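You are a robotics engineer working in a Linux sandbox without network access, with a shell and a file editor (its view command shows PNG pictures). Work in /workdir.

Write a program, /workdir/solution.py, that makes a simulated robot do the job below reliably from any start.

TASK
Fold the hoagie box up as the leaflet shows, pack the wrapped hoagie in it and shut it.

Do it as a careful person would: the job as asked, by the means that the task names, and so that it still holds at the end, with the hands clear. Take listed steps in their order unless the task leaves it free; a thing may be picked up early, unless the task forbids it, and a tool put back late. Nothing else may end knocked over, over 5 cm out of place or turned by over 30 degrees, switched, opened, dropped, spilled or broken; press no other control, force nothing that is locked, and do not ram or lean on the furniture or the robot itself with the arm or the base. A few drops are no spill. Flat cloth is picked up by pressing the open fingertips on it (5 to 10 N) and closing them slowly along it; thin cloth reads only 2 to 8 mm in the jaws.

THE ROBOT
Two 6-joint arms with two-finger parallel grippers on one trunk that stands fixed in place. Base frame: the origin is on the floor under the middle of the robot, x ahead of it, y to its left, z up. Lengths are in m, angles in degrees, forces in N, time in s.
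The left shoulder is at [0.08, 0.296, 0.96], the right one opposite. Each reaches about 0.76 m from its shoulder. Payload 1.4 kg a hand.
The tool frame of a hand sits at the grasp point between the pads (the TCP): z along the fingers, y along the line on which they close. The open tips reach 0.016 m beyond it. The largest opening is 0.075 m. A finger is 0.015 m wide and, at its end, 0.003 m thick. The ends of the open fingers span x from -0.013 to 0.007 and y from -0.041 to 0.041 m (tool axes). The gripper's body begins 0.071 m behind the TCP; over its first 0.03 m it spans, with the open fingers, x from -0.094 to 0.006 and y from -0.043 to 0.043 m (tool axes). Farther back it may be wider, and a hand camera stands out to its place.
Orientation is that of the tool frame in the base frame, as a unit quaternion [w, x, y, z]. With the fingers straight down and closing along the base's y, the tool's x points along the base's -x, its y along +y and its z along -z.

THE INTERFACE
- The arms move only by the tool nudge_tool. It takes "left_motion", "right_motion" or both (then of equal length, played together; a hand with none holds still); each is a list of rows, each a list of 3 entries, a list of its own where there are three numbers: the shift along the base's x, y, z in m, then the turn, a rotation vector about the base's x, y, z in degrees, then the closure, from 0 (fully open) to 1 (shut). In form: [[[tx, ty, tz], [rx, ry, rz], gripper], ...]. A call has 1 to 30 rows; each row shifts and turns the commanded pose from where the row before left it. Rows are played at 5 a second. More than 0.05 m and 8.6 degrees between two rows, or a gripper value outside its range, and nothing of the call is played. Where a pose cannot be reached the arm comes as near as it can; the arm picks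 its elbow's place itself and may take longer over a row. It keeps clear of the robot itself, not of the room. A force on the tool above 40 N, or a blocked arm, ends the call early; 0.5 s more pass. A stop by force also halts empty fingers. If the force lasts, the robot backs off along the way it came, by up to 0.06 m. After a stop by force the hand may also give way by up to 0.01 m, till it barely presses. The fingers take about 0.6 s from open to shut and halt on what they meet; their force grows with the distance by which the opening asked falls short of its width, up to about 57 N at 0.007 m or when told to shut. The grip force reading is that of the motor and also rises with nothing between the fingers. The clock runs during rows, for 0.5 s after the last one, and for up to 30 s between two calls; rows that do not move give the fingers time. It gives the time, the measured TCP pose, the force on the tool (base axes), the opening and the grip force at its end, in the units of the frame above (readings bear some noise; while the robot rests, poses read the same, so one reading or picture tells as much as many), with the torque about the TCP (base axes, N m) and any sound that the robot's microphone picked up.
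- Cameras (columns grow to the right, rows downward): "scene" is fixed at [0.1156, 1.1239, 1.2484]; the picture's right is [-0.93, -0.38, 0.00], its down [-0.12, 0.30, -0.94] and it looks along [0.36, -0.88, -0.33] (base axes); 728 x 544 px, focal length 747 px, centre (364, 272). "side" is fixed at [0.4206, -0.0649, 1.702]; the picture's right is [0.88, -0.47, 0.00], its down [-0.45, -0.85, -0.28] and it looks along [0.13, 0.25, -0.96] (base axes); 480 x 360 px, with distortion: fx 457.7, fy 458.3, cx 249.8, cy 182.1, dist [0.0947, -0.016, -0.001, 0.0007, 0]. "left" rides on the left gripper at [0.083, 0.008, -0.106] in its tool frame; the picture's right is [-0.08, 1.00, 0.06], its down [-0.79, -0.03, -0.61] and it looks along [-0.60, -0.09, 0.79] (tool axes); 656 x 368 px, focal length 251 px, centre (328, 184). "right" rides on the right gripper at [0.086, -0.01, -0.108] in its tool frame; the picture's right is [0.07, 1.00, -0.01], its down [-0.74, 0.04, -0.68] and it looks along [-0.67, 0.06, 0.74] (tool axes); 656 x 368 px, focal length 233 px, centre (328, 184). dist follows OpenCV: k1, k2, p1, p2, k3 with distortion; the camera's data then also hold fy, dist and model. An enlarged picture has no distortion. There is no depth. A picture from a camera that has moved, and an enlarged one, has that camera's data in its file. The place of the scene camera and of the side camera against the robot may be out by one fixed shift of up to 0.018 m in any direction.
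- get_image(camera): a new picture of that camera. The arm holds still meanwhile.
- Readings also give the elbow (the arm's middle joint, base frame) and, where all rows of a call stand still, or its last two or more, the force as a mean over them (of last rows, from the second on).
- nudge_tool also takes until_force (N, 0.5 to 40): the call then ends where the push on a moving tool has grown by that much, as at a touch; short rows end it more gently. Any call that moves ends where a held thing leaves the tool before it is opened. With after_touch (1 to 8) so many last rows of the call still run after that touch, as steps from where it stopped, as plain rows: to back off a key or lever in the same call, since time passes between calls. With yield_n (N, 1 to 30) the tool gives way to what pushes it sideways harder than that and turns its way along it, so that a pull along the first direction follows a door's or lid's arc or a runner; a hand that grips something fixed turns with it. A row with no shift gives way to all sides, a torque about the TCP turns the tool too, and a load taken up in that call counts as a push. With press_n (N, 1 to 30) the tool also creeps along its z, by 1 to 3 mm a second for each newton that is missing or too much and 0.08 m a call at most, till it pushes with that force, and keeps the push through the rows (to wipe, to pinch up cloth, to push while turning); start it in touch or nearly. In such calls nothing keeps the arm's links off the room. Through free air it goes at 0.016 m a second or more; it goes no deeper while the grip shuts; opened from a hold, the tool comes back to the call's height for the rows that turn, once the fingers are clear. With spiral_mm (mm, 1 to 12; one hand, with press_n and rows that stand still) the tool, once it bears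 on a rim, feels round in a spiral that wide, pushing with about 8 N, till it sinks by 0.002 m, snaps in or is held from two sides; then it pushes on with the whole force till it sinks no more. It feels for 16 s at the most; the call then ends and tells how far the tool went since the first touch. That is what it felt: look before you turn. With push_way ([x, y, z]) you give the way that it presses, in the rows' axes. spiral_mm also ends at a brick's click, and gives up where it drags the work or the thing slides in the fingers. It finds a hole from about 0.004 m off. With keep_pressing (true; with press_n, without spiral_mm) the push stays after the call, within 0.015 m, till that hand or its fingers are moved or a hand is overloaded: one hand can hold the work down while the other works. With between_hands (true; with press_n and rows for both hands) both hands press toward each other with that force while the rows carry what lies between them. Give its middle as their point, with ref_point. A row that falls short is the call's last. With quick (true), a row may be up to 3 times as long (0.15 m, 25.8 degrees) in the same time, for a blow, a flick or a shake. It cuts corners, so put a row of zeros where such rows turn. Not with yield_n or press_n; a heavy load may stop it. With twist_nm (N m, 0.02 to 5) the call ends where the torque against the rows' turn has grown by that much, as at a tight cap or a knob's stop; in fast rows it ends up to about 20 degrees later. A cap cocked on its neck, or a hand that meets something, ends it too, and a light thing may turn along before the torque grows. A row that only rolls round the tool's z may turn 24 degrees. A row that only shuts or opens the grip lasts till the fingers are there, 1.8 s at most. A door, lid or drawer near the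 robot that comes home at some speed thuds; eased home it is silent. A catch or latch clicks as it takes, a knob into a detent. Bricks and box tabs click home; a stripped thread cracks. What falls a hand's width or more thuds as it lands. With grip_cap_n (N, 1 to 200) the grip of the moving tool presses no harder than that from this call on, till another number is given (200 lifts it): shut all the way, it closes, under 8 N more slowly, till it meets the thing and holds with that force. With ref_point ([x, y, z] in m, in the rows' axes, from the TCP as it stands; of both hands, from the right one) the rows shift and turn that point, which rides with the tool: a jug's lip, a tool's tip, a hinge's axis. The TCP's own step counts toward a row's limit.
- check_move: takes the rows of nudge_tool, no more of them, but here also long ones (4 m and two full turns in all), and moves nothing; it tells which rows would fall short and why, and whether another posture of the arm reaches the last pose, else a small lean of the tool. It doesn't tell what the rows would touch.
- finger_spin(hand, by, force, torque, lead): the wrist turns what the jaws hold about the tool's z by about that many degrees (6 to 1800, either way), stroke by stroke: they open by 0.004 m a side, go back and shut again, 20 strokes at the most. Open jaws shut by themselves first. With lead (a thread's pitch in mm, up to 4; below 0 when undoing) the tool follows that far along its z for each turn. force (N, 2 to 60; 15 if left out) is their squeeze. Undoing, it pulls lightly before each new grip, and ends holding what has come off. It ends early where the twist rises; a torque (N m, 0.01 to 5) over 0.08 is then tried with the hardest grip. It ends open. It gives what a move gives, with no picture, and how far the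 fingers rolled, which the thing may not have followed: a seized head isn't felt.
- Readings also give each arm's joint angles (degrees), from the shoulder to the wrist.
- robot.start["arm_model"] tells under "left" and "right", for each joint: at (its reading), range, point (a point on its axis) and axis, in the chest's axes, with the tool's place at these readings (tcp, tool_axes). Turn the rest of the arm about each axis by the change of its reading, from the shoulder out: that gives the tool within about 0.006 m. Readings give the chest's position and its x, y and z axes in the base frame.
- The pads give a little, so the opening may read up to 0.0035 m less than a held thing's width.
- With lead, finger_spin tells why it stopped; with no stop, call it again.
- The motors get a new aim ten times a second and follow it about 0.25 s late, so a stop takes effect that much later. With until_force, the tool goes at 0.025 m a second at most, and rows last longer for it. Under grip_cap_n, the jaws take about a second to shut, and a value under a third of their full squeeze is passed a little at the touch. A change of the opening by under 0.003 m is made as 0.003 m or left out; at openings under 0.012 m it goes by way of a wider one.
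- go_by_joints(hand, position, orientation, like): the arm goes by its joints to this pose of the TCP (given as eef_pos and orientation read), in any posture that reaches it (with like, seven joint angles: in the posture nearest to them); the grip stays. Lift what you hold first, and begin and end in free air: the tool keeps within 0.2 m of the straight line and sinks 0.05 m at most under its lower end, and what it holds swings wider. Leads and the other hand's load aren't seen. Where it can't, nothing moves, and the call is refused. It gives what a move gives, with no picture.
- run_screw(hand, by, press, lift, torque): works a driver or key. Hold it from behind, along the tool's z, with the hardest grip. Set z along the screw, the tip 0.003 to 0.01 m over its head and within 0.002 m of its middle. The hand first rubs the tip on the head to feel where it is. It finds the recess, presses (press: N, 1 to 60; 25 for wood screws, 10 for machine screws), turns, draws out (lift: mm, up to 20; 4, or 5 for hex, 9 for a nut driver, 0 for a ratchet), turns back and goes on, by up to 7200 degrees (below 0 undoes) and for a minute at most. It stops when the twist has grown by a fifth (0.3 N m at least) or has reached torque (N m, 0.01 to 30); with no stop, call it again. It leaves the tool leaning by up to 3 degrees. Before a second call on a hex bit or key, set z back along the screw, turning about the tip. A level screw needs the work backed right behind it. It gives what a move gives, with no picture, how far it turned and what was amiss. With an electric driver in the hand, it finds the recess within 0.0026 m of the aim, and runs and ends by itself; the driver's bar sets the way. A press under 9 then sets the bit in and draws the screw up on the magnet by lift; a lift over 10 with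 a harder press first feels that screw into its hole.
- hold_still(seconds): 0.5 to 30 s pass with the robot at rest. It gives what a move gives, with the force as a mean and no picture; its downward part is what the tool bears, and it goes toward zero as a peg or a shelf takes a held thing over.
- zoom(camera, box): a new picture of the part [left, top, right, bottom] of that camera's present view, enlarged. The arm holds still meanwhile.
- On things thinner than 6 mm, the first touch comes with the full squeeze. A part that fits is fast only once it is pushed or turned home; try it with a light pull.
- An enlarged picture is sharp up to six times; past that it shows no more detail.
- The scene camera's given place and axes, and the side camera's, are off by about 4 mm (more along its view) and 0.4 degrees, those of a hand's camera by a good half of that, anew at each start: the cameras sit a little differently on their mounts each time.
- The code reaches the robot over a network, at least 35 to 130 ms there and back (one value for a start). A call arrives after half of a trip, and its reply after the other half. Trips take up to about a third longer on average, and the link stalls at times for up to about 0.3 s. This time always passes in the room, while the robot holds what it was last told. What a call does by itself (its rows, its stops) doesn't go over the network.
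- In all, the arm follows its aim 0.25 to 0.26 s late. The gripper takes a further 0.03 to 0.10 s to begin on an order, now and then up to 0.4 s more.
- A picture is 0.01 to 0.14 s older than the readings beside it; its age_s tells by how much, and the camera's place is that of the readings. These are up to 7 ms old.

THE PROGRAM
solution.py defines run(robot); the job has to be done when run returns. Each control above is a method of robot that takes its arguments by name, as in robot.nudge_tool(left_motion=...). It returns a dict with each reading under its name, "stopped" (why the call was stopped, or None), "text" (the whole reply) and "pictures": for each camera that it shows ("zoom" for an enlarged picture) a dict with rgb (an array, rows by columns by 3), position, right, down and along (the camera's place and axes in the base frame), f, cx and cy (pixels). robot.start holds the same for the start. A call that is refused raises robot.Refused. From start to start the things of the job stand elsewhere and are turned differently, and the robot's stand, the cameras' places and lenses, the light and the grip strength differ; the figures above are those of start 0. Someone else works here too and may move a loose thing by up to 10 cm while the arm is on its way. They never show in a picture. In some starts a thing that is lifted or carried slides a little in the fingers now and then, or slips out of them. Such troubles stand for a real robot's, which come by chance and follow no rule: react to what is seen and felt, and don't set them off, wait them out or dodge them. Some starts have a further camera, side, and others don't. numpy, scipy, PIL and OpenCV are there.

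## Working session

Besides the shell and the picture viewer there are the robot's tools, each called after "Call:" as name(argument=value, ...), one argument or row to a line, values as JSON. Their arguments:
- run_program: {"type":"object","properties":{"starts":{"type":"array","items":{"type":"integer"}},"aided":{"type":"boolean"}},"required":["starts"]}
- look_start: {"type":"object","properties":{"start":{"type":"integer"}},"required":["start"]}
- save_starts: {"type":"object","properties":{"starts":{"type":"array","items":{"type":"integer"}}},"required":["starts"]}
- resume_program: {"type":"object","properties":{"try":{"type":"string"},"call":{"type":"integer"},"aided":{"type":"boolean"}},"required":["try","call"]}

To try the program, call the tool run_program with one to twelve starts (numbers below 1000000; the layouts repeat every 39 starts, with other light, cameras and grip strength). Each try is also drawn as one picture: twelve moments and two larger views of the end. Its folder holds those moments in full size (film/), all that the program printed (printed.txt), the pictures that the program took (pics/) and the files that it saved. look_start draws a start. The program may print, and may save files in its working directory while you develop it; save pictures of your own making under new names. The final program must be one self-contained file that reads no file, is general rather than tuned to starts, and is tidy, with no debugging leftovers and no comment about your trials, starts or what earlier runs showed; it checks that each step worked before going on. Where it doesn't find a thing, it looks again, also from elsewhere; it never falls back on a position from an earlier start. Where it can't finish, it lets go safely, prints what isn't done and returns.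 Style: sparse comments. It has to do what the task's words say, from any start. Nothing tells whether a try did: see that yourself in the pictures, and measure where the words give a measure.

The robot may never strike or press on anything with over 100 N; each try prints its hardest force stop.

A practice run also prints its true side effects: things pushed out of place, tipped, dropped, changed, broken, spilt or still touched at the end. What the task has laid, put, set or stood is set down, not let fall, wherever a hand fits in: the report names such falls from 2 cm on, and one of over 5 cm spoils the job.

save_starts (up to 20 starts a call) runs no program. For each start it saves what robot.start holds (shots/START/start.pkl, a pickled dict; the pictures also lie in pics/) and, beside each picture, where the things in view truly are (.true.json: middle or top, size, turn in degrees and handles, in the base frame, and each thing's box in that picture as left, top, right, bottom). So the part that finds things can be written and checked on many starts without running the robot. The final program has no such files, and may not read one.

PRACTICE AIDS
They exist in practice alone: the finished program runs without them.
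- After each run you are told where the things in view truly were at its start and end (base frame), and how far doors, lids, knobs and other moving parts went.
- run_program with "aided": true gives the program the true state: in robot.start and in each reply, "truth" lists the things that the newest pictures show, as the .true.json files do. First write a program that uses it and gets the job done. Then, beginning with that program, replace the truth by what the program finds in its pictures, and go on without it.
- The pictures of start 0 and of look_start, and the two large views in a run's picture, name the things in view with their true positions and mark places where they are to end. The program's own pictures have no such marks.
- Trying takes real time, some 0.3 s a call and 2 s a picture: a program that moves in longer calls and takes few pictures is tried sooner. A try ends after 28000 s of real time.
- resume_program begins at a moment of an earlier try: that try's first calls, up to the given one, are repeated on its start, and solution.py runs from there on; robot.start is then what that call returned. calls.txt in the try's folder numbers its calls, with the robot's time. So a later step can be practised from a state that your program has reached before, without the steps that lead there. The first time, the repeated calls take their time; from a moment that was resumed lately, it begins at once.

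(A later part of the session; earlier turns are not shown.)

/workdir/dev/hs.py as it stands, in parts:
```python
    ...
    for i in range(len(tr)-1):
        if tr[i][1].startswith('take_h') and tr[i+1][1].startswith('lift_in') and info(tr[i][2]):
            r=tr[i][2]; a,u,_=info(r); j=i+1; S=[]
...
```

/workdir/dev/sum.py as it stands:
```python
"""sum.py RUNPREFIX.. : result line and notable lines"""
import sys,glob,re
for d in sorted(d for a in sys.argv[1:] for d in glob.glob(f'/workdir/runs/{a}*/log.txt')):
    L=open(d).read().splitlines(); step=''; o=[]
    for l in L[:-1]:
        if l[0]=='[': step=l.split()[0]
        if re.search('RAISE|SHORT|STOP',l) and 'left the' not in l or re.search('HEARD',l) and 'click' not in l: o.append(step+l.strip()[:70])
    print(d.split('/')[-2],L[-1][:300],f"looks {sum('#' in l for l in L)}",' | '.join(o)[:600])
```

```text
truly, parts that move: hoagie box front wall turns from 90 (shut) to 0 (open) degrees: -0 at the start, -7.5 to 108.5 on the way, 89.3 at the end; hoagie box left front ear turns from 90 (shut) to 0 (open) degrees: -0 at the start, -0 to 146.2 on the way, 89.5 at the end; hoagie box right front ear turns from 90 (shut) to 0 (open) degrees: -0 at the start, -0 to 146.3 on the way, 89.5 at the end; hoagie box left outer wall turns from 90 (shut) to 0 (open) degrees: -0 at the start, -5.7 to 90.4 on the way, 89.6 at the end; hoagie box left wall top turns from 90 (shut) to 0 (open) degrees: 0 at the start, -1.3 to 97.9 on the way, 80.3 at the end; hoagie box left inner wall turns from 90 (shut) to 0 (open) degrees: 0 at the start, 0 to 110.3 on the way, 98.9 at the end; hoagie box right outer wall turns from 90 (shut) to 0 (open) degrees: 0 at the start, -3.4 to 89.9 on the way, 89.6 at the end; hoagie box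 back wall turns from 90 (shut) to 0 (open) degrees: -0 at the start, -0.6 to 160.6 on the way, 91.1 at the end

start 272: the program ran to its end; ended at 680 s after 536 calls; force stops 0; side effects: none; picture: runs/108_start272/film.png
truly, at the start (base frame, m): hoagie box middle [0.337, 0.125, 0.749], turned -107.0 degrees; wrapped hoagie middle [0.497, -0.157, 0.77], turned -9.0 degrees; hoagie box inside top [0.341, 0.124, 0.751], turned -107.0 degrees; hoagie box left outer wall middle [0.379, 0.265, 0.749], turned to -0.0 degrees (shut 90.0, open 0.0); hoagie box left wall top middle [0.389, 0.298, 0.749], turned to 0.0 degrees (shut 90.0, open 0.0); hoagie box left inner wall middle [0.398, 0.33, 0.749], turned to 0.0 degrees (shut 90.0, open 0.0); hoagie box left front ear middle [0.298, 0.278, 0.749], turned to -0.0 degrees (shut 90.0, open 0.0); hoagie box left back ear middle [0.454, 0.231, 0.749], turned to 0.0 degrees (shut 90.0, open 0.0); hoagie box front wall middle [0.258, 0.149, 0.749], turned to -0.0 degrees (shut 90.0, open 0.0); hoagie box left lid wing middle [0.531, 0.199, 0.749], turned to 0.0 degrees (shut 90.0, open 0.0); hoagie box back wall middle [0.417, 0.101, 0.749], turned to -0.0 degrees (shut 90.0, open 0.0); hoagie box lid middle [0.495, 0.078, 0.749], turned to -0.0 degrees (shut 90.0, open 0.0); hoagie box tuck flap middle [0.569, 0.055, 0.749], turned to -0.0 degrees (shut 90.0, open 0.0); hoagie box right front ear middle [0.22, 0.019, 0.749], turned to -0.0 degrees (shut 90.0, open 0.0); hoagie box right outer wall middle [0.295, -0.015, 0.749], turned to 0.0 degrees (shut 90.0, open 0.0); hoagie box right back ear middle [0.376, -0.028, 0.749], turned to 0.0 degrees (shut 90.0, open 0.0)
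truly, at the end (base frame, m): hoagie box middle [0.379, 0.002, 0.749], turned -87.0 degrees; wrapped hoagie middle [0.378, 0.006, 0.773], turned 90.0 degrees; hoagie box inside top [0.383, 0.002, 0.751], turned -87.0 degrees; hoagie box right wall top middle [0.384, -0.111, 0.811], turned to 79.5 degrees (shut 90.0, open 0.0); hoagie box left wall top middle [0.374, 0.115, 0.811], turned to 80.0 degrees (shut 90.0, open 0.0); hoagie box right outer wall middle [0.384, -0.114, 0.78], turned to 89.6 degrees (shut 90.0, open 0.0); hoagie box right front ear middle [0.354, -0.112, 0.779], turned to 89.5 degrees (shut 90.0, open 0.0); hoagie box left outer wall middle [0.374, 0.118, 0.78], turned to 89.6 degrees (shut 90.0, open 0.0); hoagie box right inner wall middle [0.384, -0.107, 0.782], turned to 99.7 degrees (shut 90.0, open 0.0); hoagie box left front ear middle [0.344, 0.113, 0.779], turned to 89.5 degrees (shut 90.0, open 0.0); hoagie box right lid wing middle [0.385, -0.1, 0.786], turned to 96.3 degrees (shut 90.0, open 0.0); hoagie box left inner wall middle [0.374, 0.111, 0.782], turned to 99.2 degrees (shut 90.0, open 0.0); hoagie box left lid wing middle [0.376, 0.103, 0.786], turned to 98.3 degrees (shut 90.0, open 0.0); hoagie box right back ear middle [0.413, -0.109, 0.778], turned to 89.5 degrees (shut 90.0, open 0.0); hoagie box left back ear middle [0.403, 0.116, 0.778], turned to 89.5 degrees (shut 90.0, open 0.0); hoagie box lid middle [0.379, 0.002, 0.808], turned to 91.5 degrees (shut 90.0, open 0.0)
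truly, parts that move: hoagie box left outer wall turns from 90 (shut) to 0 (open) degrees: -0 at the start, -6.2 to 90.3 on the way, 89.6 at the end; hoagie box left wall top turns from 90 (shut) to 0 (open) degrees: 0 at the start, -1 to 97.9 on the way, 80 at the end; hoagie box left inner wall turns from 90 (shut) to 0 (open) degrees: 0 at the start, 0 to 109.1 on the way, 99.2 at the end; hoagie box left front ear turns from 90 (shut) to 0 (open) degrees: -0 at the start, -0 to 150.7 on the way, 89.5 at the end; hoagie box left back ear turns from 90 (shut) to 0 (open) degrees: 0 at the start, -77.2 to 144.2 on the way, 89.5 at the end; hoagie box front wall turns from 90 (shut) to 0 (open) degrees: -0 at the start, -5.5 to 107.8 on the way, 89.3 at the end; hoagie box left lid wing turns from 90 (shut) to 0 (open) degrees: 0 at the start, -13.1 to 172 on the way, 98.3 at the end; hoagie box back wall turns from 90 (shut) to 0 (open) degrees: -0 at the start, -0.2 to 160.7 on the way, 91.1 at the end
```

```bash
cd /workdir && python dev/sum.py 108; python dev/hs.py 108
```

```text
108_start234 ALL DONE 756s looks 54 
108_start236 ALL DONE 718s looks 52 
108_start238 ALL DONE 762s looks 54 
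108_start242 ALL DONE 719s looks 58 [1]RAISE slide_hoagie:140 the hoagie slipped out of the fingers
108_start244 ALL DONE 729s looks 53 
108_start246 ALL DONE 760s looks 52 
108_start252 ALL DONE 728s looks 51 
108_start257 ALL DONE 709s looks 52 
108_start263 ALL DONE 733s looks 54 
108_start264 ALL DONE 785s looks 58 
108_start269 ALL DONE 727s looks 60 
108_start272 ALL DONE 680s looks 53 
```

```bash
cd /workdir && for f in c_vis d_rig e_job; do cp src/$f.py dev/${f}_108.py; done; sed -i "s/startswith('take_h')/startswith(('take_h','close_g'))/" dev/hs.py; python dev/hs.py 108; grep -c "" runs/108_start234/calls.txt; python - <<'E'
import pickle,glob
for d in sorted(glob.glob('/workdir/runs/108_*')):
    T=pickle.load(open(d+'/trace.pkl','rb'))
    print(d[-3:],sum(w.startswith('close_g') for s,w,*_ in T),' '.join(f"{r['right_opening']*1000:.0f}/{r['right_gripper_force']:.0f}" for s,w,r,*_ in T if w[:7] in('lift_in','slide_h')))
E
```

```text
-4: 108_246 a-3 u-2 g50/10 t6 da-2 du-2 | -1: 108_236 a-1 u1 g48/3 t2 da+1 du-1
-0: 108_242 a-1 u1 g49/7 t3 da+5 du-4 | 1: 108_252 a1 u1 g50/10 t2 da+2 du-2
2: 108_269 a1 u3 g47/5 t15 da+0 du-5 | 3: 108_244 a3 u-1 g47/8 t12 da-0 du-2
3: 108_238 a3 u0 g49/3 t8 da-1 du-2 | 3: 108_263 a3 u-1 g51/7 t4 da+0 du-3
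3: 108_272 a3 u-1 g49/10 t2 da-2 du-3 | 4: 108_257 a3 u3 g48/4 t2 da-5 du-4
7: 108_264 a5 u4 g48/2 t12 da-0 du-5 | 10: 108_269 a9 u3 g48/4 t5 da+6 du-3
11: 108_234 a9 u5 g49/3 t2 da+4 du-2
555
234 5 44/7 44/6 45/5 45/4 46/6 46/6 46/5 46/6 46/6 46/6
236 3 43/8 43/8 45/5 45/5 45/5 45/5 45/5 45/5 45/5 45/4
238 3 46/5 46/5 48/4 48/4 46/5 46/5 46/5 46/5 46/5 46/5 46/5
242 6 25/0 46/6 46/5 47/3 47/3 45/6 45/7 45/7 45/7 45/7 45/7 45/7 45/7
244 3 46/16 44/8 46/4 46/5 46/5 46/4 46/4 46/5 46/4 46/4 47/5 47/5
246 3 45/5 45/5 44/5 44/5 45/4 45/4 45/5 45/5 45/4 45/5 45/4 45/5
252 3 47/4 47/5 45/6 45/6 45/6 45/6 45/6 45/6 45/6 45/6 45/6
257 3 46/5 46/5 46/5 46/4 45/6 45/6 45/6 45/6 45/6 45/7 45/5
263 3 46/4 46/4 45/7 45/6 46/5 46/5 46/5 46/5 46/5 46/5 46/5
264 3 47/3 47/2 47/3 47/4 45/4 45/5 45/5 45/4 45/4 45/4 45/4 45/5
269 4 45/4 45/4 44/6 44/6 44/5 44/5 44/5 44/5 45/4 45/4 45/4 45/4 45/4 45/4 45/4 45/4
272 3 45/6 45/6 45/1 43/9 44/7 44/7 44/7 44/8 44/7 44/7 44/7
```

View /workdir/runs/108_start264/film.png

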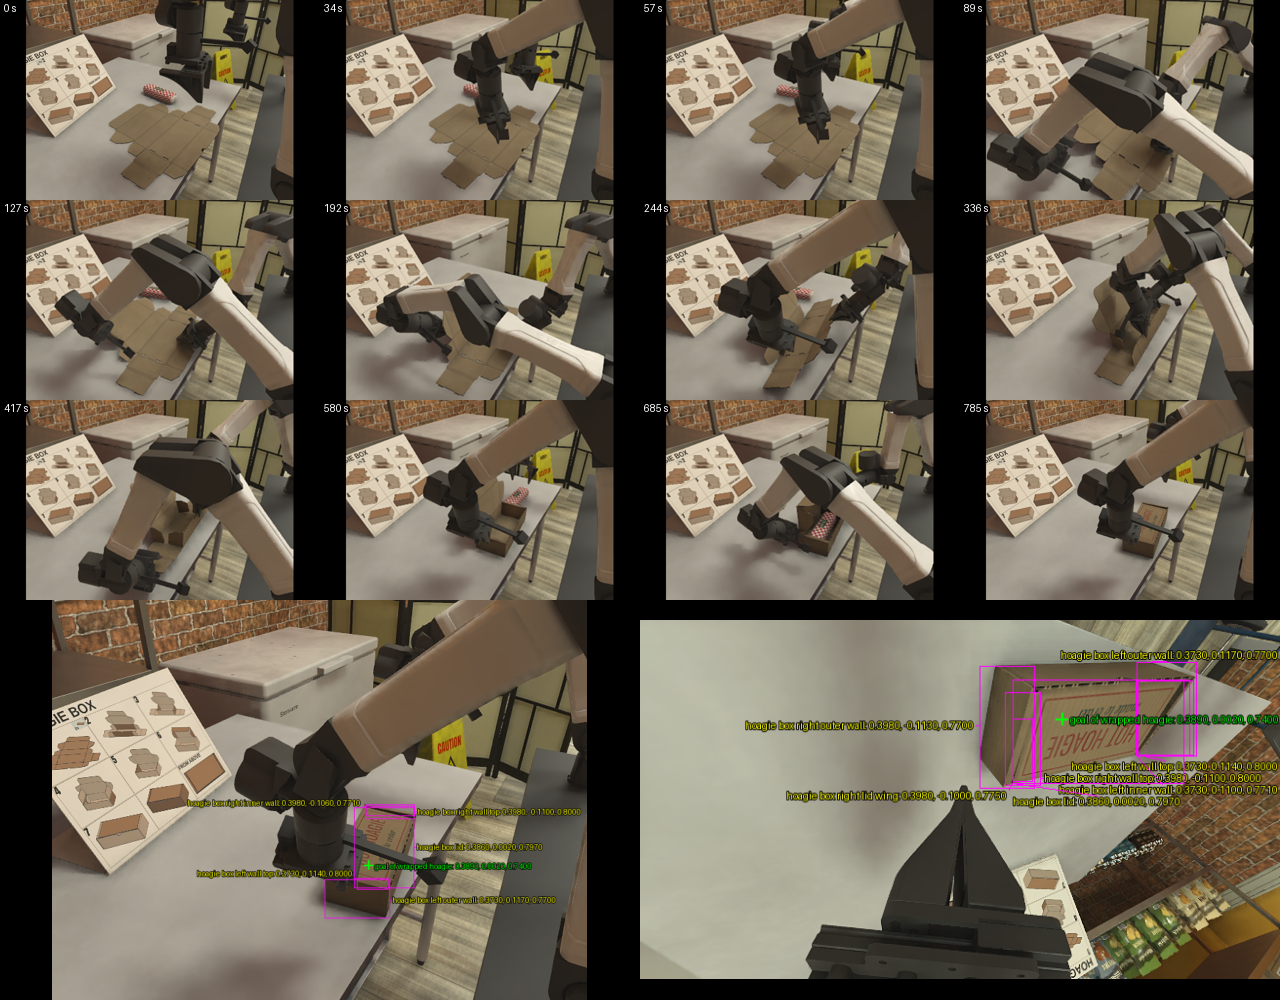

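```bash
cd /workdir && cat src/a_geo.py src/b_arm.py; sed -n '1,18p;66,192p' src/c_vis.py
```

```text
"""Fold the hoagie box, pack the hoagie and shut the lid. Lengths are in mm, angles in degrees."""
import re
from collections import namedtuple
from contextlib import suppress
from itertools import product

import cv2
import numpy as np
from scipy.linalg import block_diag
from scipy.optimize import minimize
from scipy.spatial.transform import Rotation

UP = np.array([0, 0, 1.])
DOWN = np.diag([-1., 1, -1])
HAND = {1: 'left', -1: 'right'}


def vec(*a):
    return np.array(a, float)


def cs(a):
    return np.cos(np.radians(a)), np.sin(np.radians(a))


def unit(v):
    return v / np.maximum(np.linalg.norm(v, axis=-1, keepdims=True), 1e-9)


def rot(v):
    return cv2.Rodrigues(np.radians(np.asarray(v, float)))[0]


def rotvec(R):
    return np.degrees(Rotation.from_matrix(R).as_rotvec())


def Rx(a):
    return rot([a, 0, 0])


def Ry(a):
    return rot([0, a, 0])


def Rz(a):
    return rot([0, 0, a])


# ---------------------------------------------------------------- the box
# Box axes: u toward the lid, v to the left, z up from the table.

def die_line():
    """Panel: parent, point on its crease, axis of the crease, outline in the flat blank."""
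    def rect(u0, u1, v0, v1):
        return [(u0, v0), (u1, v0), (u1, v1), (u0, v1)]

    ear = [(55, 112.4), (111, 112.4), (111, 136), (94.5, 160.5), (55, 160.5)]
    wing = [(115, 104.8), (208, 104.8), (190, 156), (157, 156), (138, 146), (123, 128)]
    tuck = [(215.1, -100), (255, -100), (269.5, -85), (269.5, 85), (255, 100), (215.1, 100)]
    panels = {'base': (None, (0, 0), (0, 0), rect(-52.5, 52.5, -115.7, 115.7)),
              'front': ('base', (-52.5, 0), (0, 1), rect(-113.5, -52.5, -112.4, 112.4)),
              'back': ('base', (52.5, 0), (0, -1), rect(52.5, 113.6, -112.4, 112.4)),
              'lid': ('back', (113.6, 0), (0, -1), rect(113.6, 215.1, -104.8, 104.8)),
              'tuck': ('lid', (215.1, 0), (0, -1), tuck)}
    for s in HAND:
        for name, parent, v, outline in (
                ('front ear', 'front', 112.4, [(-u, v) for u, v in ear[::-1]]),
                ('back ear', 'back', 112.4, ear),
                ('wing', 'lid', 104.8, wing),
                ('outer', 'base', 115.7, rect(-53, 53, 115.7, 176.8)),
                ('top', ('outer', s), 176.8, rect(-50, 50, 176.8, 183.5)),
                ('inner', ('top', s), 183.5, [(-50, 183.5), (50, 183.5), (47, 244), (-47, 244)])):
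            panels[name, s] = (parent, (0, v * s), (s, 0), [(u, v * s) for u, v in outline[::s]])
    return panels


PANELS = die_line()
# The state of the box: position, roll, pitch, yaw, then the angle of every crease.
KEYS = ['x', 'y', 'z', 'roll', 'pitch', 'yaw'] + list(PANELS)[1:]
IX = {k: i for i, k in enumerate(KEYS)}
N_BOX = len(KEYS)
SPOT = [0, 1, 5]


def lineage(name):
    return [name] + lineage(PANELS[name][0]) if name else []


CARRIED = np.array([[k in lineage(name) for k in KEYS[6:]] for name in PANELS])
CREASE_POINT = np.array([(*p[1], 1.5) for p in PANELS.values()])
CREASE_AXIS = np.array([(*p[2], 0.) for p in PANELS.values()])


def panel_frames(state):
    frames = {'base': (Rz(state[5]) @ Ry(state[4]) @ Rx(state[3]), state[:3])}
    for name, angle in zip(KEYS[6:], state[6:]):
        parent, point, axis, _ = PANELS[name]
        R, c = rot([axis[0] * angle, axis[1] * angle, 0]), vec(*point, 1.5)
        R0, t0 = frames[parent]
        frames[name] = R0 @ R, R0 @ (c - R @ c) + t0
    return tuple(map(np.array, zip(*frames.values())))


def outline_tables():
    sides, marks = np.zeros((len(PANELS), 10, 3)), []
    sides[..., 2] = -1e3
    for k, (_, _, _, outline) in enumerate(PANELS.values()):
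        corners = np.array(outline, float)
        for i, (a, b) in enumerate(zip(corners, np.roll(corners, -1, 0))):
            d, n = unit(b - a), int(np.linalg.norm(b - a) / 7)
            out = vec(d[1], -d[0])
            sides[k, i] = *out, -out @ a
            marks += [(k, *(a + (b - a) * (j + .5) / n), 1.5, *out, 0) for j in range(n)]
    marks = np.array(marks)
    return sides, marks[:, 0].astype(int), marks[:, 1:4], marks[:, 4:]


SIDES, MARK_PANEL, MARK_POINT, MARK_OUT = outline_tables()
GRID = np.array(list(product(range(-108, 270, 10), range(-240, 241, 10), [1.])))
DOT_PANEL, DOT = np.nonzero((SIDES @ GRID.T).max(1) < -3)


def cast(frames, eye, points):
    """Per panel and point, the share of the way from the eye at which the panel is met."""
    R, t = frames
    e = np.einsum('kij,ki->kj', R, eye - t)[:, None]
    d = (points - eye) @ R
    share = (1.5 - e[..., 2]) / np.where(abs(d[..., 2]) < 1e-6, 1e-6, d[..., 2])
    hit = e[..., :2] + share[..., None] * d[..., :2]
    inside = (hit @ SIDES[..., :2].transpose(0, 2, 1) + SIDES[:, None, :, 2]).max(-1) < 0
    return np.where(inside & (share > 0), share, np.inf)


def place(frames, panel, points):
    return np.einsum('nij,nj->ni', frames[0][panel], points) + frames[1][panel]


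# ---------------------------------------------------------------- the arms
# Poses are those of the fingertips.

STIFFNESS = vec(80, 80, 80, 10, 10, 10) * 1000 / 57.3
FINGER = np.array([(-1, 2, -4, 8), (-4, 3, -15, 11), (-9, 5, -28, 17), (-17, 8, -44, 25),
                   (-12, 11, -64, 24), (-45, 11, -64, 25), (-78, 11, -72, 22)], float)
PALM = np.array([(x, y, -98, 27) for x in (-12, -45, -78) for y in (-28, 0, 28)]
                + [(-44, 0, -h, 38) for h in (130, 165, 200)]
                + [(10, 0, -128, 16), (35, 0, -128, 16), (87, 0, -120, 32)], float)


def arm_axes(side, tip, R):
    """A point on the axis of each joint, and the axes."""
    z = R[:, 2]
    wrist, foot = tip - 182 * z - 44 * R[:, 0], vec(60, 300 * side, 960)
    out = unit((wrist - foot) * [1, 1, 0])
    n = vec(-out[1], out[0], 0)
    link = unit(z - n * (z @ n))
    shoulder, knuckle = foot + 20 * out, wrist - 74 * link
    span = knuckle - shoulder
    far = np.clip(np.linalg.norm(span), 30, 515)
    rise = np.arctan2(span[2], span @ out) + np.arccos((264 ** 2 + far ** 2 - 252.3 ** 2) / (528 * far))
    elbow = shoulder + 264 * (out * np.cos(rise) + UP * np.sin(rise))
    return np.array([foot, shoulder, elbow, knuckle, wrist, wrist]), np.array([UP, n, n, n, np.cross(n, link), z])


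def bent(side, tip, R, angles):
    """The pose after the joints have turned on by these angles."""
    for point, axis, angle in list(zip(*arm_axes(side, tip, R), angles))[::-1]:
        turn = rot(axis * angle)
        tip, R = point + turn @ (tip - point), turn @ R
    return tip, R


def loaded(side, tip, R, force):
    """The aim at which the soft arm, held at this pose, pushes with this force."""
    points, axes = arm_axes(side, tip, R)
    return bent(side, tip, R, np.cross(axes, tip - points) @ force / STIFFNESS)


def angle_about(axis, a, b):
    return np.degrees(np.arctan2(np.cross(a, b) @ axis, a @ b))


def reachable(side, tip, R):
    """The orientation nearest to R in which the arm gets to the tip."""
    for _ in range(90):
        (_, shoulder, elbow, knuckle, wrist, _), axes = arm_axes(side, tip, R)
        pitch = angle_about(axes[3], knuckle - elbow, wrist - knuckle) - 13.8
        roll = angle_about(axes[5], axes[4], R[:, 0])
        if np.linalg.norm(knuckle - shoulder) > 508 or pitch > 85:
            R = rot(-axes[3]) @ R
        elif pitch < -85:
            R = rot(axes[3]) @ R
        elif abs(roll) > 115:
            R = rot(-np.sign(roll) * axes[5]) @ R
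        else:
            break
    return R


def arm_spheres(side, tip, R, gap):
    finger = FINGER + [0, gap / 2, 0, 0]
    hand = np.vstack([finger, finger * [1, -1, 1, 1], PALM])
    hand[:, :3] = hand[:, :3] @ R.T + tip
    points = arm_axes(side, tip, R)[0]
    links = np.vstack([np.linspace(a, b, n) for a, b, n in zip(points[1:], points[2:], (7, 7, 3))])
    return np.vstack([hand, np.c_[links, np.full(len(links), 50)]])


# ---------------------------------------------------------------- seeing
# A camera's errors: six joint angles, a shift of its foot, a shift and a turn on its mount.

CAMERAS = ('left', 'right', 'scene')
ERRORS = {name: slice(N_BOX + 15 * i, N_BOX + 15 * i + 15) for i, name in enumerate(CAMERAS)}
HAND_SPREAD = vec(1.5, 1.5, 1.5, 3, 3, 3, 10, 10, 10, 2, 2, 2, .25, .25, .25)
FIXED_SPREAD = vec(*[.01] * 6, 10, 10, 10, 4, 4, 6, .4, .4, .4)
HAND_PLAY = vec(.12, .12, .12, .3, .3, .3, .5, .5, .5, *[.01] * 6)
FIXED_PLAY = vec(*[.01] * 6, .7, .7, .7, *[.01] * 6)


class View:
    """One picture, its camera and the spheres that stand for the arms in it."""

    def __init__(self, name, picture, read_poses, errors, spheres):
        self.name, self.rgb = name, np.asarray(picture['rgb'])


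class Edges:
    """The marks on the outlines of the panels that a view should show."""

    def __init__(self, view, state, whole=False):
        self.view, self.state, self.frames = view, state, (frames := panel_frames(state))
        eye, R = view.eye, frames[0][MARK_PANEL]
        at = place(frames, MARK_PANEL, MARK_POINT)
        out, face = np.einsum('nij,nj->ni', R, MARK_OUT), R[:, :, 2]
        along = np.cross(face, out)
        across = unit(np.cross(along, at - eye))
        across *= np.where((across * out).sum(1) < 0, -1, 1)[:, None]
        every = np.arange(len(at))
        met, beyond = cast(frames, eye, at), cast(frames, eye, at + 4 * across)
        met[MARK_PANEL, every] = beyond[MARK_PANEL, every] = np.inf
        other, rim = beyond.argmin(0), np.isinf(beyond.min(0))
        normal = frames[0][other][:, :, 2]
        flush = ~rim & (abs((normal * face).sum(1)) > .9) & (abs(((at - frames[1][other]) * normal).sum(1) - 1.5) < 5)
        keep = ((met.min(0) > 1 - 2.5 / np.linalg.norm(at - eye, axis=1)) & ~flush & (whole or view.shows(at))
                & (np.linalg.norm(np.cross(along, unit(at - eye)), axis=1) > .25))
        self.panel, self.rim, self.outward = MARK_PANEL[keep], rim[keep], across[keep]
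        self.at = (at + 1.5 * np.sign((across * face).sum(1))[:, None] * face)[keep]
        self.pixels = view.project(self.at)
        step = view.project(self.at + along[keep]) - self.pixels
        self.along, self.weight = unit(step), np.minimum(np.linalg.norm(step, axis=1) * 1.4, 1)
        self.across = self.along[:, ::-1] * [1, -1]
        scale = ((view.project(self.at + self.outward) - self.pixels) * self.across).sum(1)
        self.across, self.scale = self.across * np.sign(scale)[:, None], abs(scale)

    def slopes(self):
        """How the marks move across their edges, in pixels, with the box's state and the camera's errors."""
        (R, t), g = self.frames, self.outward * self.scale[:, None]
        axes = np.vstack([R[0, :, 0], Rz(self.state[5])[:, 1], UP, np.einsum('kij,kj->ki', R, CREASE_AXIS)[1:]])
        pivots = np.vstack([t[[0, 0, 0]], place(self.frames, slice(None), CREASE_POINT)[1:]])
        turns = (np.cross(self.at, g) @ axes.T - g @ np.cross(axes, pivots).T) / 57.3
        turns[:, 3:] *= CARRIED[self.panel]
        return np.c_[g, turns], -np.c_[g, np.cross(self.at - self.view.eye, g)] @ self.view.sway.T

    def search(self, reach):
        """How far across each mark the picture's edge lies, and how sure that is."""
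        n = int(2.5 * np.max(reach)) + 3
        d = np.arange(-n, n + 1.)
        grid = (self.pixels[:, None, None] + d[:, None, None] * self.across[:, None, None]
                + vec(-2, 0, 2)[:, None] * self.along[:, None, None])
        warm, light = (np.gradient(pick(im, grid).mean(-1), axis=1) for im in (self.view.warm, self.view.light))
        edge = np.where(self.rim[:, None], np.maximum(-warm, 0) / .06, abs(light) / .035)
        before, after = np.roll(edge, 1, 1), np.roll(edge, -1, 1)
        spot = d + np.clip((before - after) / (2 * np.minimum(before - 2 * edge + after, -1e-6)), -.5, .5)
        pull = ((edge >= before) & (edge > after)) * edge ** 4 / (1 + edge ** 4)
        pull *= np.exp(-.5 * (spot / reach[:, None]) ** 2)
        return (pull * spot).sum(1) / (pull.sum(1) + 1e-9), pull.max(1)


def missing_card(view, state):
    """On how many of the box's square centimetres the view shows no card, and how many it should show."""
    frames = panel_frames(state)
    dots = place(frames, DOT_PANEL, GRID[DOT])
    area = abs((unit(dots - view.eye) * frames[0][DOT_PANEL, :, 2]).sum(1)) * view.shows(dots)
    grey = pick(view.warm, view.project(dots)) < np.percentile(view.warm[::4, ::4], 8) + .18
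    return vec(area @ grey, area.sum())


Fit = namedtuple('Fit', 'mean cov merit edges_found card_missing')


def fit(views, mean, cov, start):
    """Draw the box and the cameras onto the edges in the views."""
    n = len(mean)
    cov = block_diag(cov, *(np.diag((HAND_PLAY if v.side else FIXED_PLAY) ** 2) for v in views))
    prior, (mean, x) = np.linalg.inv(cov), (np.r_[a, np.zeros(len(cov) - n)] for a in (mean, start))
    for share in (1, 1, .7, .5, .35, .25, .15, .08, 0, 0):
        H, g, found, sought = prior.copy(), prior @ (mean - x), 0, 20
        for i, view in enumerate(views):
            own = slice(n + 15 * i, n + 15 * i + 15)
            view.adjust(x[ERRORS[view.name]] + x[own])
            edges = Edges(view, x[:N_BOX])
            if len(edges.at):
                box, camera = edges.slopes()
                J, ix = np.c_[box, camera, camera], np.r_[:N_BOX, ERRORS[view.name], own]
                spread = np.sqrt(((J @ cov[np.ix_(ix, ix)]) * J).sum(1))
                reach = np.hypot(share * np.minimum(spread, 16 * np.maximum(edges.scale, 1)), np.hypot(1.2, edges.scale))
                offset, sure = edges.search(reach)
                weight = sure * edges.weight / reach ** 2
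                H[np.ix_(ix, ix)] += J.T @ (J * weight[:, None])
                g[ix] += J.T @ (weight * offset)
                found, sought = found + sure @ edges.weight, sought + edges.weight.sum()
        x = x + np.linalg.solve(H, g)
    grey, area = sum(missing_card(view, x[:N_BOX]) for view in views)
    return Fit(x[:n], np.linalg.inv(H)[:n, :n], found - sought / 2 - 2 * grey, found / sought, grey / (area + 1))


def sweep(view, state, span, turn):
    """The place on the table at which the box's outline best divides the view into card and not card."""
    edges = Edges(view, state, whole=True)
    at, out = edges.at[edges.rim][::2] - state[:3], edges.outward[edges.rim][::2]
    if len(at) < 10:
        return state, 0
    out = out * (3 / np.minimum(edges.scale[edges.rim][::2], .4))[:, None]
    warm, steps, best = cv2.GaussianBlur(view.warm, (0, 0), 2), np.arange(-span, span + 1, 7.), (state, 0)
    shifts = np.stack(np.meshgrid(steps, steps, 0), -1).reshape(-1, 1, 3) + state[:3]
    for yaw in np.arange(-turn, turn + 1, 3):
        inner, outer = (view.project(shifts + (at + k * out) @ Rz(yaw).T) for k in (-1, 1))
        score = (np.clip((pick(warm, inner) - pick(warm, outer)) / .3, -1, 1) * view.within(inner)).mean(1)
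        if score.max() > best[1]:
            best = np.r_[shifts[score.argmax(), 0], state[3:5], state[5] + yaw, state[6:]], score.max()
    return best


def table_edge(views, state):
    """The table's front edge, as its x at y = 0 and its turn."""
    xs, ys = np.arange(120, 480.), np.arange(-300, 600., 8)
    grid = np.stack(np.meshgrid(xs, ys, state[2]), -1)[:, :, 0]
    votes = np.zeros(grid.shape[:2])
    for view in views:
        coarse = grid[:, 2::4].reshape(-1, 3)
        bare = view.shows(coarse) & np.isinf(cast(panel_frames(state), view.eye, coarse).min(0))
        bare = cv2.erode(bare.reshape(len(ys), -1).astype(np.uint8), np.ones((3, 7))).repeat(4, 1)
        colour = np.stack([pick(im, view.project(grid)) for im in (view.light, view.warm)])
        across, inside = (np.linalg.norm(np.roll(colour, a, 2) - np.roll(colour, b, 2), axis=0)
                          for a, b in ((-1, 1), (-5, -16)))
        votes += bare * across / (across + .2) / (1 + (inside / .08) ** 2)
    lines = [(x, turn) for x in np.arange(150, 440.) for turn in np.arange(-15, 15, .25)]
    x, turn = np.array(lines).T[..., None]
    columns = np.clip(np.round(x - ys * np.tan(np.radians(turn)) - xs[0]), 0, len(xs) - 20).astype(int)
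    score = (votes[np.arange(len(ys)), columns] * (columns > 0)).sum(1)
    return lines[score.argmax()] if score.max() > 5 else None
```

```bash
cd /workdir && sed -n '/^def drag/,/^def take_front/p' src/e_job.py | tail -n +18; sed -n '/^def leave_front/,/^def fold_back_ear/p' src/e_job.py
```

```text
    ways = {}
    for s, tip in tips.items():
        here = rig.at(s)
        path = [rig.over(s, spot, here).p for spot in np.linspace(rig.mean[SPOT], goal, 4)]
        ways[s] = [Pose(b, tip.R, 0, 2 * unit(b - a) - 4 * UP) for a, b in zip(path, path[1:])]
    rig.steer(ways)
    rig.move({s: [shifted(rig.at(s), (0, 0, up)) for up in (5, 60)] for s in HAND})
    rig.look(moved_to(goal))


def moved_to(spot, spread=10):
    return {'x': (spot[0], spread), 'y': (spot[1], spread), 'yaw': (spot[2], spread / 2.5)}


def slide_to_edge(rig):
    for attempt in range(7):
        goal = vec(edge_x(rig, 60) + 61, 60, rig.edge[1])
        if (abs(rig.mean[SPOT] - goal) < vec(4, 25, 2.5) * (1 + attempt / 8)).all():
            return
        drag(rig, goal)
        find_edge(rig)
    raise Failed('the blank could not be slid to the edge of the table')


def wing_grip(spin, bend):
    c, s = cs(bend)
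    return Pose(vec(176, 104.8 + 26 * c, 1.5 + 26 * s), Rx(bend) @ Rz(spin) @ hand(0, -90, 0))


def back_turned(pose, angle):
    return turned(pose, (52.5, 0, 1.5), Ry(-angle))


def take_blank(rig):
    """Press the overhanging front wall down, so that the lid rises, and pinch the lid's left wing."""
    rig.look()
    for _ in range(3):
        slide_to_edge(rig)
        spin = np.interp(rig['x'], (250, 450), (6, 24))
        lever = np.interp(rig['x'], (225, 275), (22, 38))
        press = Pose(vec(edge_x(rig, rig['y']) - rig['x'] - lever, 30, 3), hand(np.interp(rig['x'], (225, 340), (47, 10)), 0, -90))
        jaws = [Pose(vec(176, 130, z) + k * Rz(spin)[:, 1], wing_grip(spin, 32).R, 52) for k, z in ((80, 40), (60, 8), (0, -3))]
        rig.move({1: [turned(pose, (-61, 0, 0), Ry(-14)) for pose in jaws[:2]], -1: [shifted(press, (100, 0, 70)), shifted(press, (25, 0, 18))]})
        rig.reach(-1, shifted(press, (10, 0, 6)), rounds=2)
        rig.flat = False
        for slope in (.22, .32, .42):
            rig.reach(-1, pushing(shifted(press, (0, 0, -slope * lever)), 0, 0, -60 / lever), step=5)
            rig.look({'pitch': (-13, 6), 'roll': (0, 1)}, resting=press.p[0] + lever)
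            if rig['pitch'] < -10:
                break
        if rig['pitch'] < -9:
            rig.reach(1, *(rig.on(1, 'lid', pose) for pose in jaws[1:]), step=15, rounds=2)
            if not rig.pinch(1):
                rig.go(1, *(rig.on(1, 'lid', pose) for pose in jaws[::-1]))
        rig.go(-1, shifted(press, (20, 0, 15)), shifted(press, (100, 0, 70)))
        if rig.opening(1) < 5:
            return
        rig.look()
    raise Failed('the blank could not be picked up')


# ---------------------------------------------------------------- the back and front walls

BASE_HOLD = Pose(vec(-36, 15, 4), hand(-46, -20, -95))


def lid_push(angle, moment=0, r=92, v=98, spin=22, gap=None):
    """A fingertip behind the lid, while lid and back wall are in line at this angle."""
    c, s = cs(angle)
    gap = np.interp(angle, (130, 178), (6, 1)) if gap is None else gap
    R = Rz(spin * np.interp(angle, (20, 90, 120), (1, .2, 0))) @ hand(0, -np.interp(angle, (45, 90, 150), (60, 55, 48)), 0)
    return Pose(vec(52.5 + r * c + gap * s, v, 1.5 + r * s - gap * c), R, 0, vec(-s, 0, c) * moment / r)


def hard_push(angle, moment=0):
    c, s = cs(angle)
    gap = np.interp(angle, (110, 170), (7, 2))
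    R = Rz(np.interp(angle, (70, 110), (-10, 5))) @ hand(0, -np.interp(angle, (90, 150), (55, 35)), 0)
    return Pose(vec(52.5 + 68 * c + gap * s, 75, 1.5 + 68 * s - gap * c), R, 0, vec(-s, 0, c) * moment / 68)


def hold_base(rig):
    rig.reach(-1, shifted(BASE_HOLD, (0, 0, 70)), shifted(BASE_HOLD, (0, 0, 16)), step=20)
    rig.reach(-1, BASE_HOLD, pushing(BASE_HOLD, 0, 0, -16), step=8, rounds=1)


def start_back_wall(rig):
    """Carry the blank onto the table by its wing, hold the base down and bend the back crease a first time."""
    grip = wing_grip(np.interp(rig['x'], (250, 450), (6, 24)), 50)
    spot = bending_spot(rig)
    rig.go(1, back_turned(grip, 22))
    rig.reach(1, rig.over(1, spot, back_turned(grip, 22)), rig.over(1, spot, back_turned(grip, 14)), step=20)
    rig.go(-1, rig.over(-1, spot, shifted(BASE_HOLD, (0, 0, 70))))
    rig.look({**moved_to(spot), 'pitch': (-2, 3), 'roll': (1, 2), ('wing', 1): (50, 6)}, resting=-113)
    if not rig.pinches(1):
        raise Failed('the blank slipped out of the fingers')
    hold_base(rig)
    here = rig.at(1)
    rig.go(1, *(pushing(back_turned(here, a), *Ry(-14 - a) @ (0, 0, 2.4)) for a in (10, 22, 34, 45)), step=15)
    rig.wait(2)
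    rig.go(1, back_turned(here, 25), back_turned(here, 6), step=15)
    rig.grip(1, 38)
    rig.go(1, backed(rig.at(1), 55))
    rig.look({'back': (21, 6), ('wing', 1): (30, 8)})


def fold_back_wall(rig):
    """Card springs back by almost half, so the wall is folded nearly flat to make it stay upright."""
    if rig['back'] + .6 * rig['lid'] < 10:
        take_blank(rig)
        start_back_wall(rig)
    else:
        hold_base(rig)
    for _ in range(5):
        now = rig['back']
        if now + .6 * rig['lid'] < 10:
            raise Failed('the back wall fell flat again')
        if now > 88:
            break
        if now < 55:
            rig.go(1, lid_push(now + 20, v=200), lid_push(max(now - 10, 9), r=80, v=180))
            rig.reach(1, lid_push(max(now - 10, 8)), rounds=2, step=20)
            rig.go(1, *(lid_push(a, 300) for a in np.linspace(now, 133, 9)), step=20)
            rig.go(1, *(lid_push(a, 4.7 * max(a - 72, 0)) for a in np.linspace(120, 60, 5)), hard_push(55), step=20)
            rig.look({'back': (71, 10), ('wing', 1): (None, 8)})
            continue
        rig.go(1, hard_push(now - 14))
        rig.go(1, *(hard_push(a, 300 * (a - now) / (137 - now)) for a in np.linspace(now + 3, 135, 5)), step=12)
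        for angle, moment in ((142, 600), (148, 900), (152, 1200), (154, 1500), (156, 1800), (158, 2100)):
            rig.go(1, hard_push(angle, moment), step=8)
            if rig.at(1).p[2] < 30:
                break
        rig.wait(8)
        rig.go(1, hard_push(145, 400), *(hard_push(a, 5 * max(a - 92, 0)) for a in (130, 110, 90, 68)), step=10)
        rig.look({'back': (94, 8), 'lid': (-13, 8), ('back ear', 1): (-38, 15), ('back ear', -1): (-38, 15)})
    else:
        raise Failed('the back wall does not stay up')
    rig.go(1, Pose((90, 185, 75), hand(-8, -55, 0)), Pose((0, 230, 130), hand(-8, -40, 0)))
    here = rig.at(-1)
    rig.go(-1, shifted(here, (0, 0, 2)), shifted(here, (0, 0, 60)))


def front_grip(rig, s, pitch, changes=()):
    pose = rig.on(s, 'front', Pose(vec(-88.5, 45, 1.5), DOWN), changes)
    return pose._replace(R=hand(pitch - 90, -20, -90))


def holding(rig, s, push=22, front=88, roll=0, pitch=0):
    """The hand that pinches the front wall, with the wall at this angle and the other end of the box raised."""
    if not rig.pinches(s):
        raise Failed('the front wall slipped out of the fingers')
    pose = rig.on(s, 'front', rig.hold, {**LEVEL, 'front': front})
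    pose = turned(turned(pose, (52.5, 0, 0), Ry(pitch)), (0, 180, 0), Rx(-roll))
    return pushing(pose, 0, 0, -push)


def rock_back(rig):
    """Tip the box back by its lid with the left hand, so that the flat front wall comes off the table."""
    def finger(angle, r, v=0):
        c, s = cs(angle)
        return Pose(vec(52.5 + r * c - 5 * s, v, r * s + 5 * c), hand(-25, -30, -90))

    if (abs(rig.mean[SPOT] - bending_spot(rig)) > (25, 50, 12)).any():
        drag(rig, bending_spot(rig))
    tip = rig.on(1, 'tuck', Pose(vec(250, 0, 1.5), DOWN)).p
    slope = np.degrees(np.arctan2(tip[2], tip[0] - 52.5))
    rig.move({1: [finger(slope + 25, 220, 170), finger(slope + 12, 200)],
              -1: [gaping(backed(front_grip(rig, -1, 50, {'pitch': 18, 'z': 16}), 85), 66)]})
    for by in (0, 17, 33), (39,), (45,):
        rig.go(1, *(finger(slope - a, 200 - a / 3) for a in by), step=12)
        spot = rig.mean[SPOT]
        rig.look({**moved_to(spot + (4, 0, 0)), 'pitch': (1.5 * by[-1] - 33, 7), 'back': (82, 6)},
                 {**moved_to(spot + (20 * len(by), 0, 0), 25), 'back': (84, 6)}, resting=75)
        if rig['pitch'] > 11 or rig['x'] > spot[0] + 45:
            break
    return rig['pitch'] > 9


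def stop_rocking(rig):
    here = rig.at(1)
    rig.go(1, shifted(here, (-50, 0, 75)), here._replace(p=(20, 170, 230)), WATCH)


def take_front(rig, s):
def leave_front(rig):
    s, rest = rig.holder, 88 if rig.fixed else 68
    rig.go(s, *(holding(rig, s, n, a) for n, a in ((3, 88), (2, 44 + rest / 2), (0, rest))), step=15)
    rig.grip(s, 34)
    rig.holder = 0
    rig.go(s, backed(rig.at(s), 60))
    rig.watch(s)
    rig.look({'front': (rest, 6)})


def hold_with(rig, s):
    """Have the left hand (1), the right hand (-1) or neither (0) hold the box by its front wall."""
    if rig.holder not in (0, s):
        leave_front(rig)
    if rig.holder != s:
        take_front(rig, s)


# ---------------------------------------------------------------- the ears and the side walls

def fold_ear(rig, s, name):
    w = 1 if name == 'back ear' else -1
    first, then = (hand(-25, -45, 60), hand(-42, -45, 60)) if w > 0 else [hand(8, -20, 90)] * 2

    def at(inward, out, R, push=(0, 0), z=32):
        return Pose(vec(w * (52.5 + 30 * cs(rig[name[:-4]])[0] - inward), 112.4 + out, z), R, 0, (-w * push[0], push[1], 0))

    for attempt in range(4):
        if rig[name, s] > 70:
            return
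        if w > 0:
            rig.go(s, Pose((-20, 210, 110), hand(-10, -40, 50)), at(30, 95, first, z=70), at(-42, 85, first), at(-48, 32, first))
        else:
            rig.go(s, at(-22, 60, first, z=90), at(-22, 34, first))
        rig.reach(s, at(0, 28, first, (1.8, 0)), at(19, 20, then, (1.3, -1.2)))
        rig.trim[s] /= 2
        rig.reach(s, at(24, 0, then, (0, -3)))
        rig.reach(s, at(22, -21 - 3 * attempt, then, (-1, -2.5), z=23 - 8 * w))
        rig.wait(3)
        rig.go(s, at(28, 0, then, (0, -1)), at(28, 22, then), backed(at(28, 25, then), 70), step=15)
        rig.watch(s)
        rig.look({(name, s): (80, 12)})
    if rig[name, s] < 62:
        raise Failed(f'the {HAND[s]} {name} does not stay in')


def flatten_wing(rig, s):
    """The wing by which the blank was carried would stand in the way of the side wall."""
    def grip(bend, gap=0):
        pose = turned(Pose(vec(172.5, 132.8, 1.5), Ry(90) @ hand(0, -45, 90), gap), (0, 104.8, 1.5), Rx(bend))
        return rig.on(s, 'lid', pose)

    for attempt in range(3):
        bend = rig['wing', s]
        if bend < 8:
            return
        rig.go(s, Pose((-10, 185, 135), hand(-15, -35, 90)), backed(grip(bend, 52), 50))
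        rig.reach(s, grip(bend, 52), step=20, rounds=2)
        if rig.pinch(s):
            rig.go(s, grip(5), grip(-14 - 6 * attempt))
            rig.wait(2)
            rig.go(s, grip(-4))
        rig.grip(s, 52)
        rig.go(s, backed(rig.at(s), 50), Pose((-20, 195, 140), hand(-10, -30, 60)))
        rig.watch(s)
        rig.look({('wing', s): (0, 12), 'lid': (None, 5)})


def spoke(angle):
    return vec(0, *cs(angle))


def side_grip(angle, gap=0, moment=0):
    R = Rx(angle - 90) @ hand(np.interp(angle, (20, 70), (0, -30)), 0, 0)
    return Pose(vec(-20, 115.7, 1.5) + 106 * spoke(angle), R, gap, spoke(angle + 90) * moment / 106)


def side_push(outer, inner=0, moment=150, r=40):
    """One jaw behind the inner wall. As that rolls over, the jaws open so that the other stays behind the outer wall."""
    tip = (vec(-15, 115.7, 1.5) + 61.1 * spoke(outer) + 6.7 * spoke(outer + min(inner, 90))
           + r * spoke(outer + inner) - 4 * spoke(outer + inner + 90))
    R = hand(np.interp(outer, (20, 60), (0, -32)), -np.interp(outer + inner, (30, 90, 180, 270), (58, 42, 18, 0)), 0)
    gap = np.clip((np.interp(inner, (110, 150), (128, 120)) - tip[1]) / R[1, 1], 0, 75) if inner else 0
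    return Pose(tip + R[:, 1] * gap / 2, R, gap, spoke(outer + inner + 90) * moment / (r if inner else 108))


def start_side_wall(rig, s):
    """Raise this end of the box, pinch the side wall's end and bend it, so that it stays off the table."""
    R = Rz(12) @ Rx(36 - 90) @ DOWN
    end = Pose(vec(-20, 220, 1.5), DOWN)
    for roll in (7, 10, 13):
        rig.move({s: [Pose((-20, 250, 100), R, 52)] * (roll == 7) + [Pose((-30, 285, 45), R, 52)], -s: [holding(rig, -s, -1, 88, roll, 4)]})
        rig.look({'roll': (s * (roll - 2), 3), 'pitch': (3, 3), 'z': (2.5 * roll, 8)})
        tip = rig.on(s, ('inner', s), end).p
        if tip[2] > 28:
            break
    rig.reach(s, Pose(vec(tip[0], tip[1] + 8, max(tip[2] - 4, 28)), R, 52), Pose(tip + (0, 0, 3), R, 52), step=15, rounds=2)
    if rig.pinch(s):
        rig.move({s: [side_grip(30, 0, 150)], -s: [holding(rig, -s, 3)]}, step=8)
        rig.go(-s, holding(rig, -s), step=10)
        rig.go(s, side_grip(50, 0, 150), side_grip(75, 0, 150), step=15)
        rig.wait(2)
        rig.go(s, side_grip(45))
        rig.grip(s, 45)
        rig.go(s, backed(side_grip(45, 45), 45))
        rig.look({('outer', s): (33, 10), ('top', s): (3, 6), ('inner', s): (3, 6)})
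    else:
        rig.move({s: [Pose((-30, 285, 55), R, 52)], -s: [holding(rig, -s, 0, 88, roll), holding(rig, -s, 3)]}, step=12)
        rig.watch(s)
        rig.look()
        leave_front(rig)
        take_front(rig, -s)


def right_back_wall(rig, s):
    """Where the back wall leans out, its ear stands too high for the side wall to roll over."""
    behind = rig['back'] + .6 * rig['lid'] - 12
    way = [lid_push(95, 0, 140, 200), lid_push(behind, 0, 140, 195), lid_push(behind, 0, 140, 98)]
    rig.go(s, *way)
    rig.reach(s, lid_push(90, 150, 140), rounds=2)
    rig.go(s, lid_push(70, 0, 140), lid_push(70, 0, 140, 195), way[0], WATCH)
    rig.look({'back': (87, 5), 'lid': (None, 5)})


def side_cradle(outer, lean, gap=74):
    """Open jaws around a side wall that is already curled, the lower one behind the outer wall."""
    R = hand(np.interp(outer, (20, 60), (0, -32)), -lean, 0)
    return Pose(vec(-15, 115.7, 1.5) + 48 * spoke(outer) - 5 * spoke(outer + 90) - R[:, 1] * gap / 2, R, gap, 2.5 * spoke(outer + 90))


def roll_side_wall(rig, s):
    """Sweep the outer wall up and roll the inner wall over the ears."""
    start = max(rig['outer', s] - 16, 10)
    if rig['top', s] + rig['inner', s] < 50:
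        under = side_push(min(start, 30), 0, 0)
        rig.go(s, shifted(under, (0, 45, 90)), shifted(under, (0, 45, 10)), under)
        rig.go(s, *(side_push(a) for a in (35, 50, 65, 80, 90)), step=15)
        rig.go(s, *(side_push(90, a) for a in (20, 45, 70, 90, 110, 130, 155)), step=12)
    else:
        under = gaping(side_cradle(start + 6, 64), 74)
        rig.go(s, shifted(under, (0, 50, 60)), shifted(under, (0, 40, 10)), under)
        rig.go(s, side_cradle(start / 2 + 50, 64), side_cradle(92, 58), side_cradle(92, 45, 52), side_cradle(92, 28, 42), step=12)
        rig.go(s, *(pushing(side_push(90, a, r=26), 0, 0, -5) for a in (110, 130, 155)), step=5)


def side_shape(s, *angles, spread=3):
    return {(name, s): (a, spread) for name, a in zip(('outer', 'top', 'inner', 'front ear', 'back ear'), angles)}


def lock_side_wall(rig, s):
    """Squeeze and stroke the rolled wall until its tabs catch in their slots, then press them home from above."""
    jaws = Pose(vec(-12, 112, 28), hand(-27, 0, 0), 10)
    low = shifted(jaws, (0, 0, -14))
    for _ in range(4):
        rig.go(s, jaws)
        rig.reach(s, pushing(low, 0, 0, -6), step=5, rounds=2)
        rig.go(s, gaping(low, 6.5))
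        rig.go(s, low, jaws, step=5)
        rig.reach(s, pushing(low, 0, 0, -6), step=5, rounds=2)
        _, v, z = rig.at(s).p
        rig.go(s, gaping(low, 14), gaping(shifted(jaws, (0, 8, -6)), 40), step=5)
        rig.look(side_shape(s, 90, 77, 102, 90, 90), side_shape(s, 68, 65, 100, 85, 85))
        if 'click' in rig.heard or z < 17 and rig['outer', s] > 84:
            break
    top = Pose(vec(-15, v - 2, 65), jaws.R, 3.5)
    rig.go(s, gaping(shifted(top, (0, 8, 18)), 40))
    for across, push in ((0, 12), (-3, 16), (3, 20)):
        if 'click' not in rig.heard:
            rig.reach(s, shifted(top, (0, across, 9)))
            rig.reach(s, shifted(top, (0, across, 0)), pushing(shifted(top, (0, across, 0)), 0, 0, -push), step=6, rounds=1)
            rig.go(s, shifted(top, (0, across, 20)))
    rig.watch(s)
    rig.look(side_shape(s, 90, 80, 100, 90, 90), side_shape(s, 48, 46, 61, 84, 84))
    return 'click' in rig.heard and rig['outer', s] > 80


def fold_side_wall(rig, s):
    for _ in range(6):
        if rig['outer', s] < 18:
            start_side_wall(rig, s)
            continue
        if rig['back'] < 87:
            right_back_wall(rig, s)
        if rig['outer', s] < 80:
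            rig.heard = ''
        roll_side_wall(rig, s)
        if lock_side_wall(rig, s):
            rig.fixed.update(side_shape(s, 90, 80, 99, 90, 90, spread=1), front=(90, 1.5), back=(90.5, 1.5))
            return
    raise Failed(f'the {HAND[s]} side wall did not click home')


def fold_back_ear(rig, s):
```

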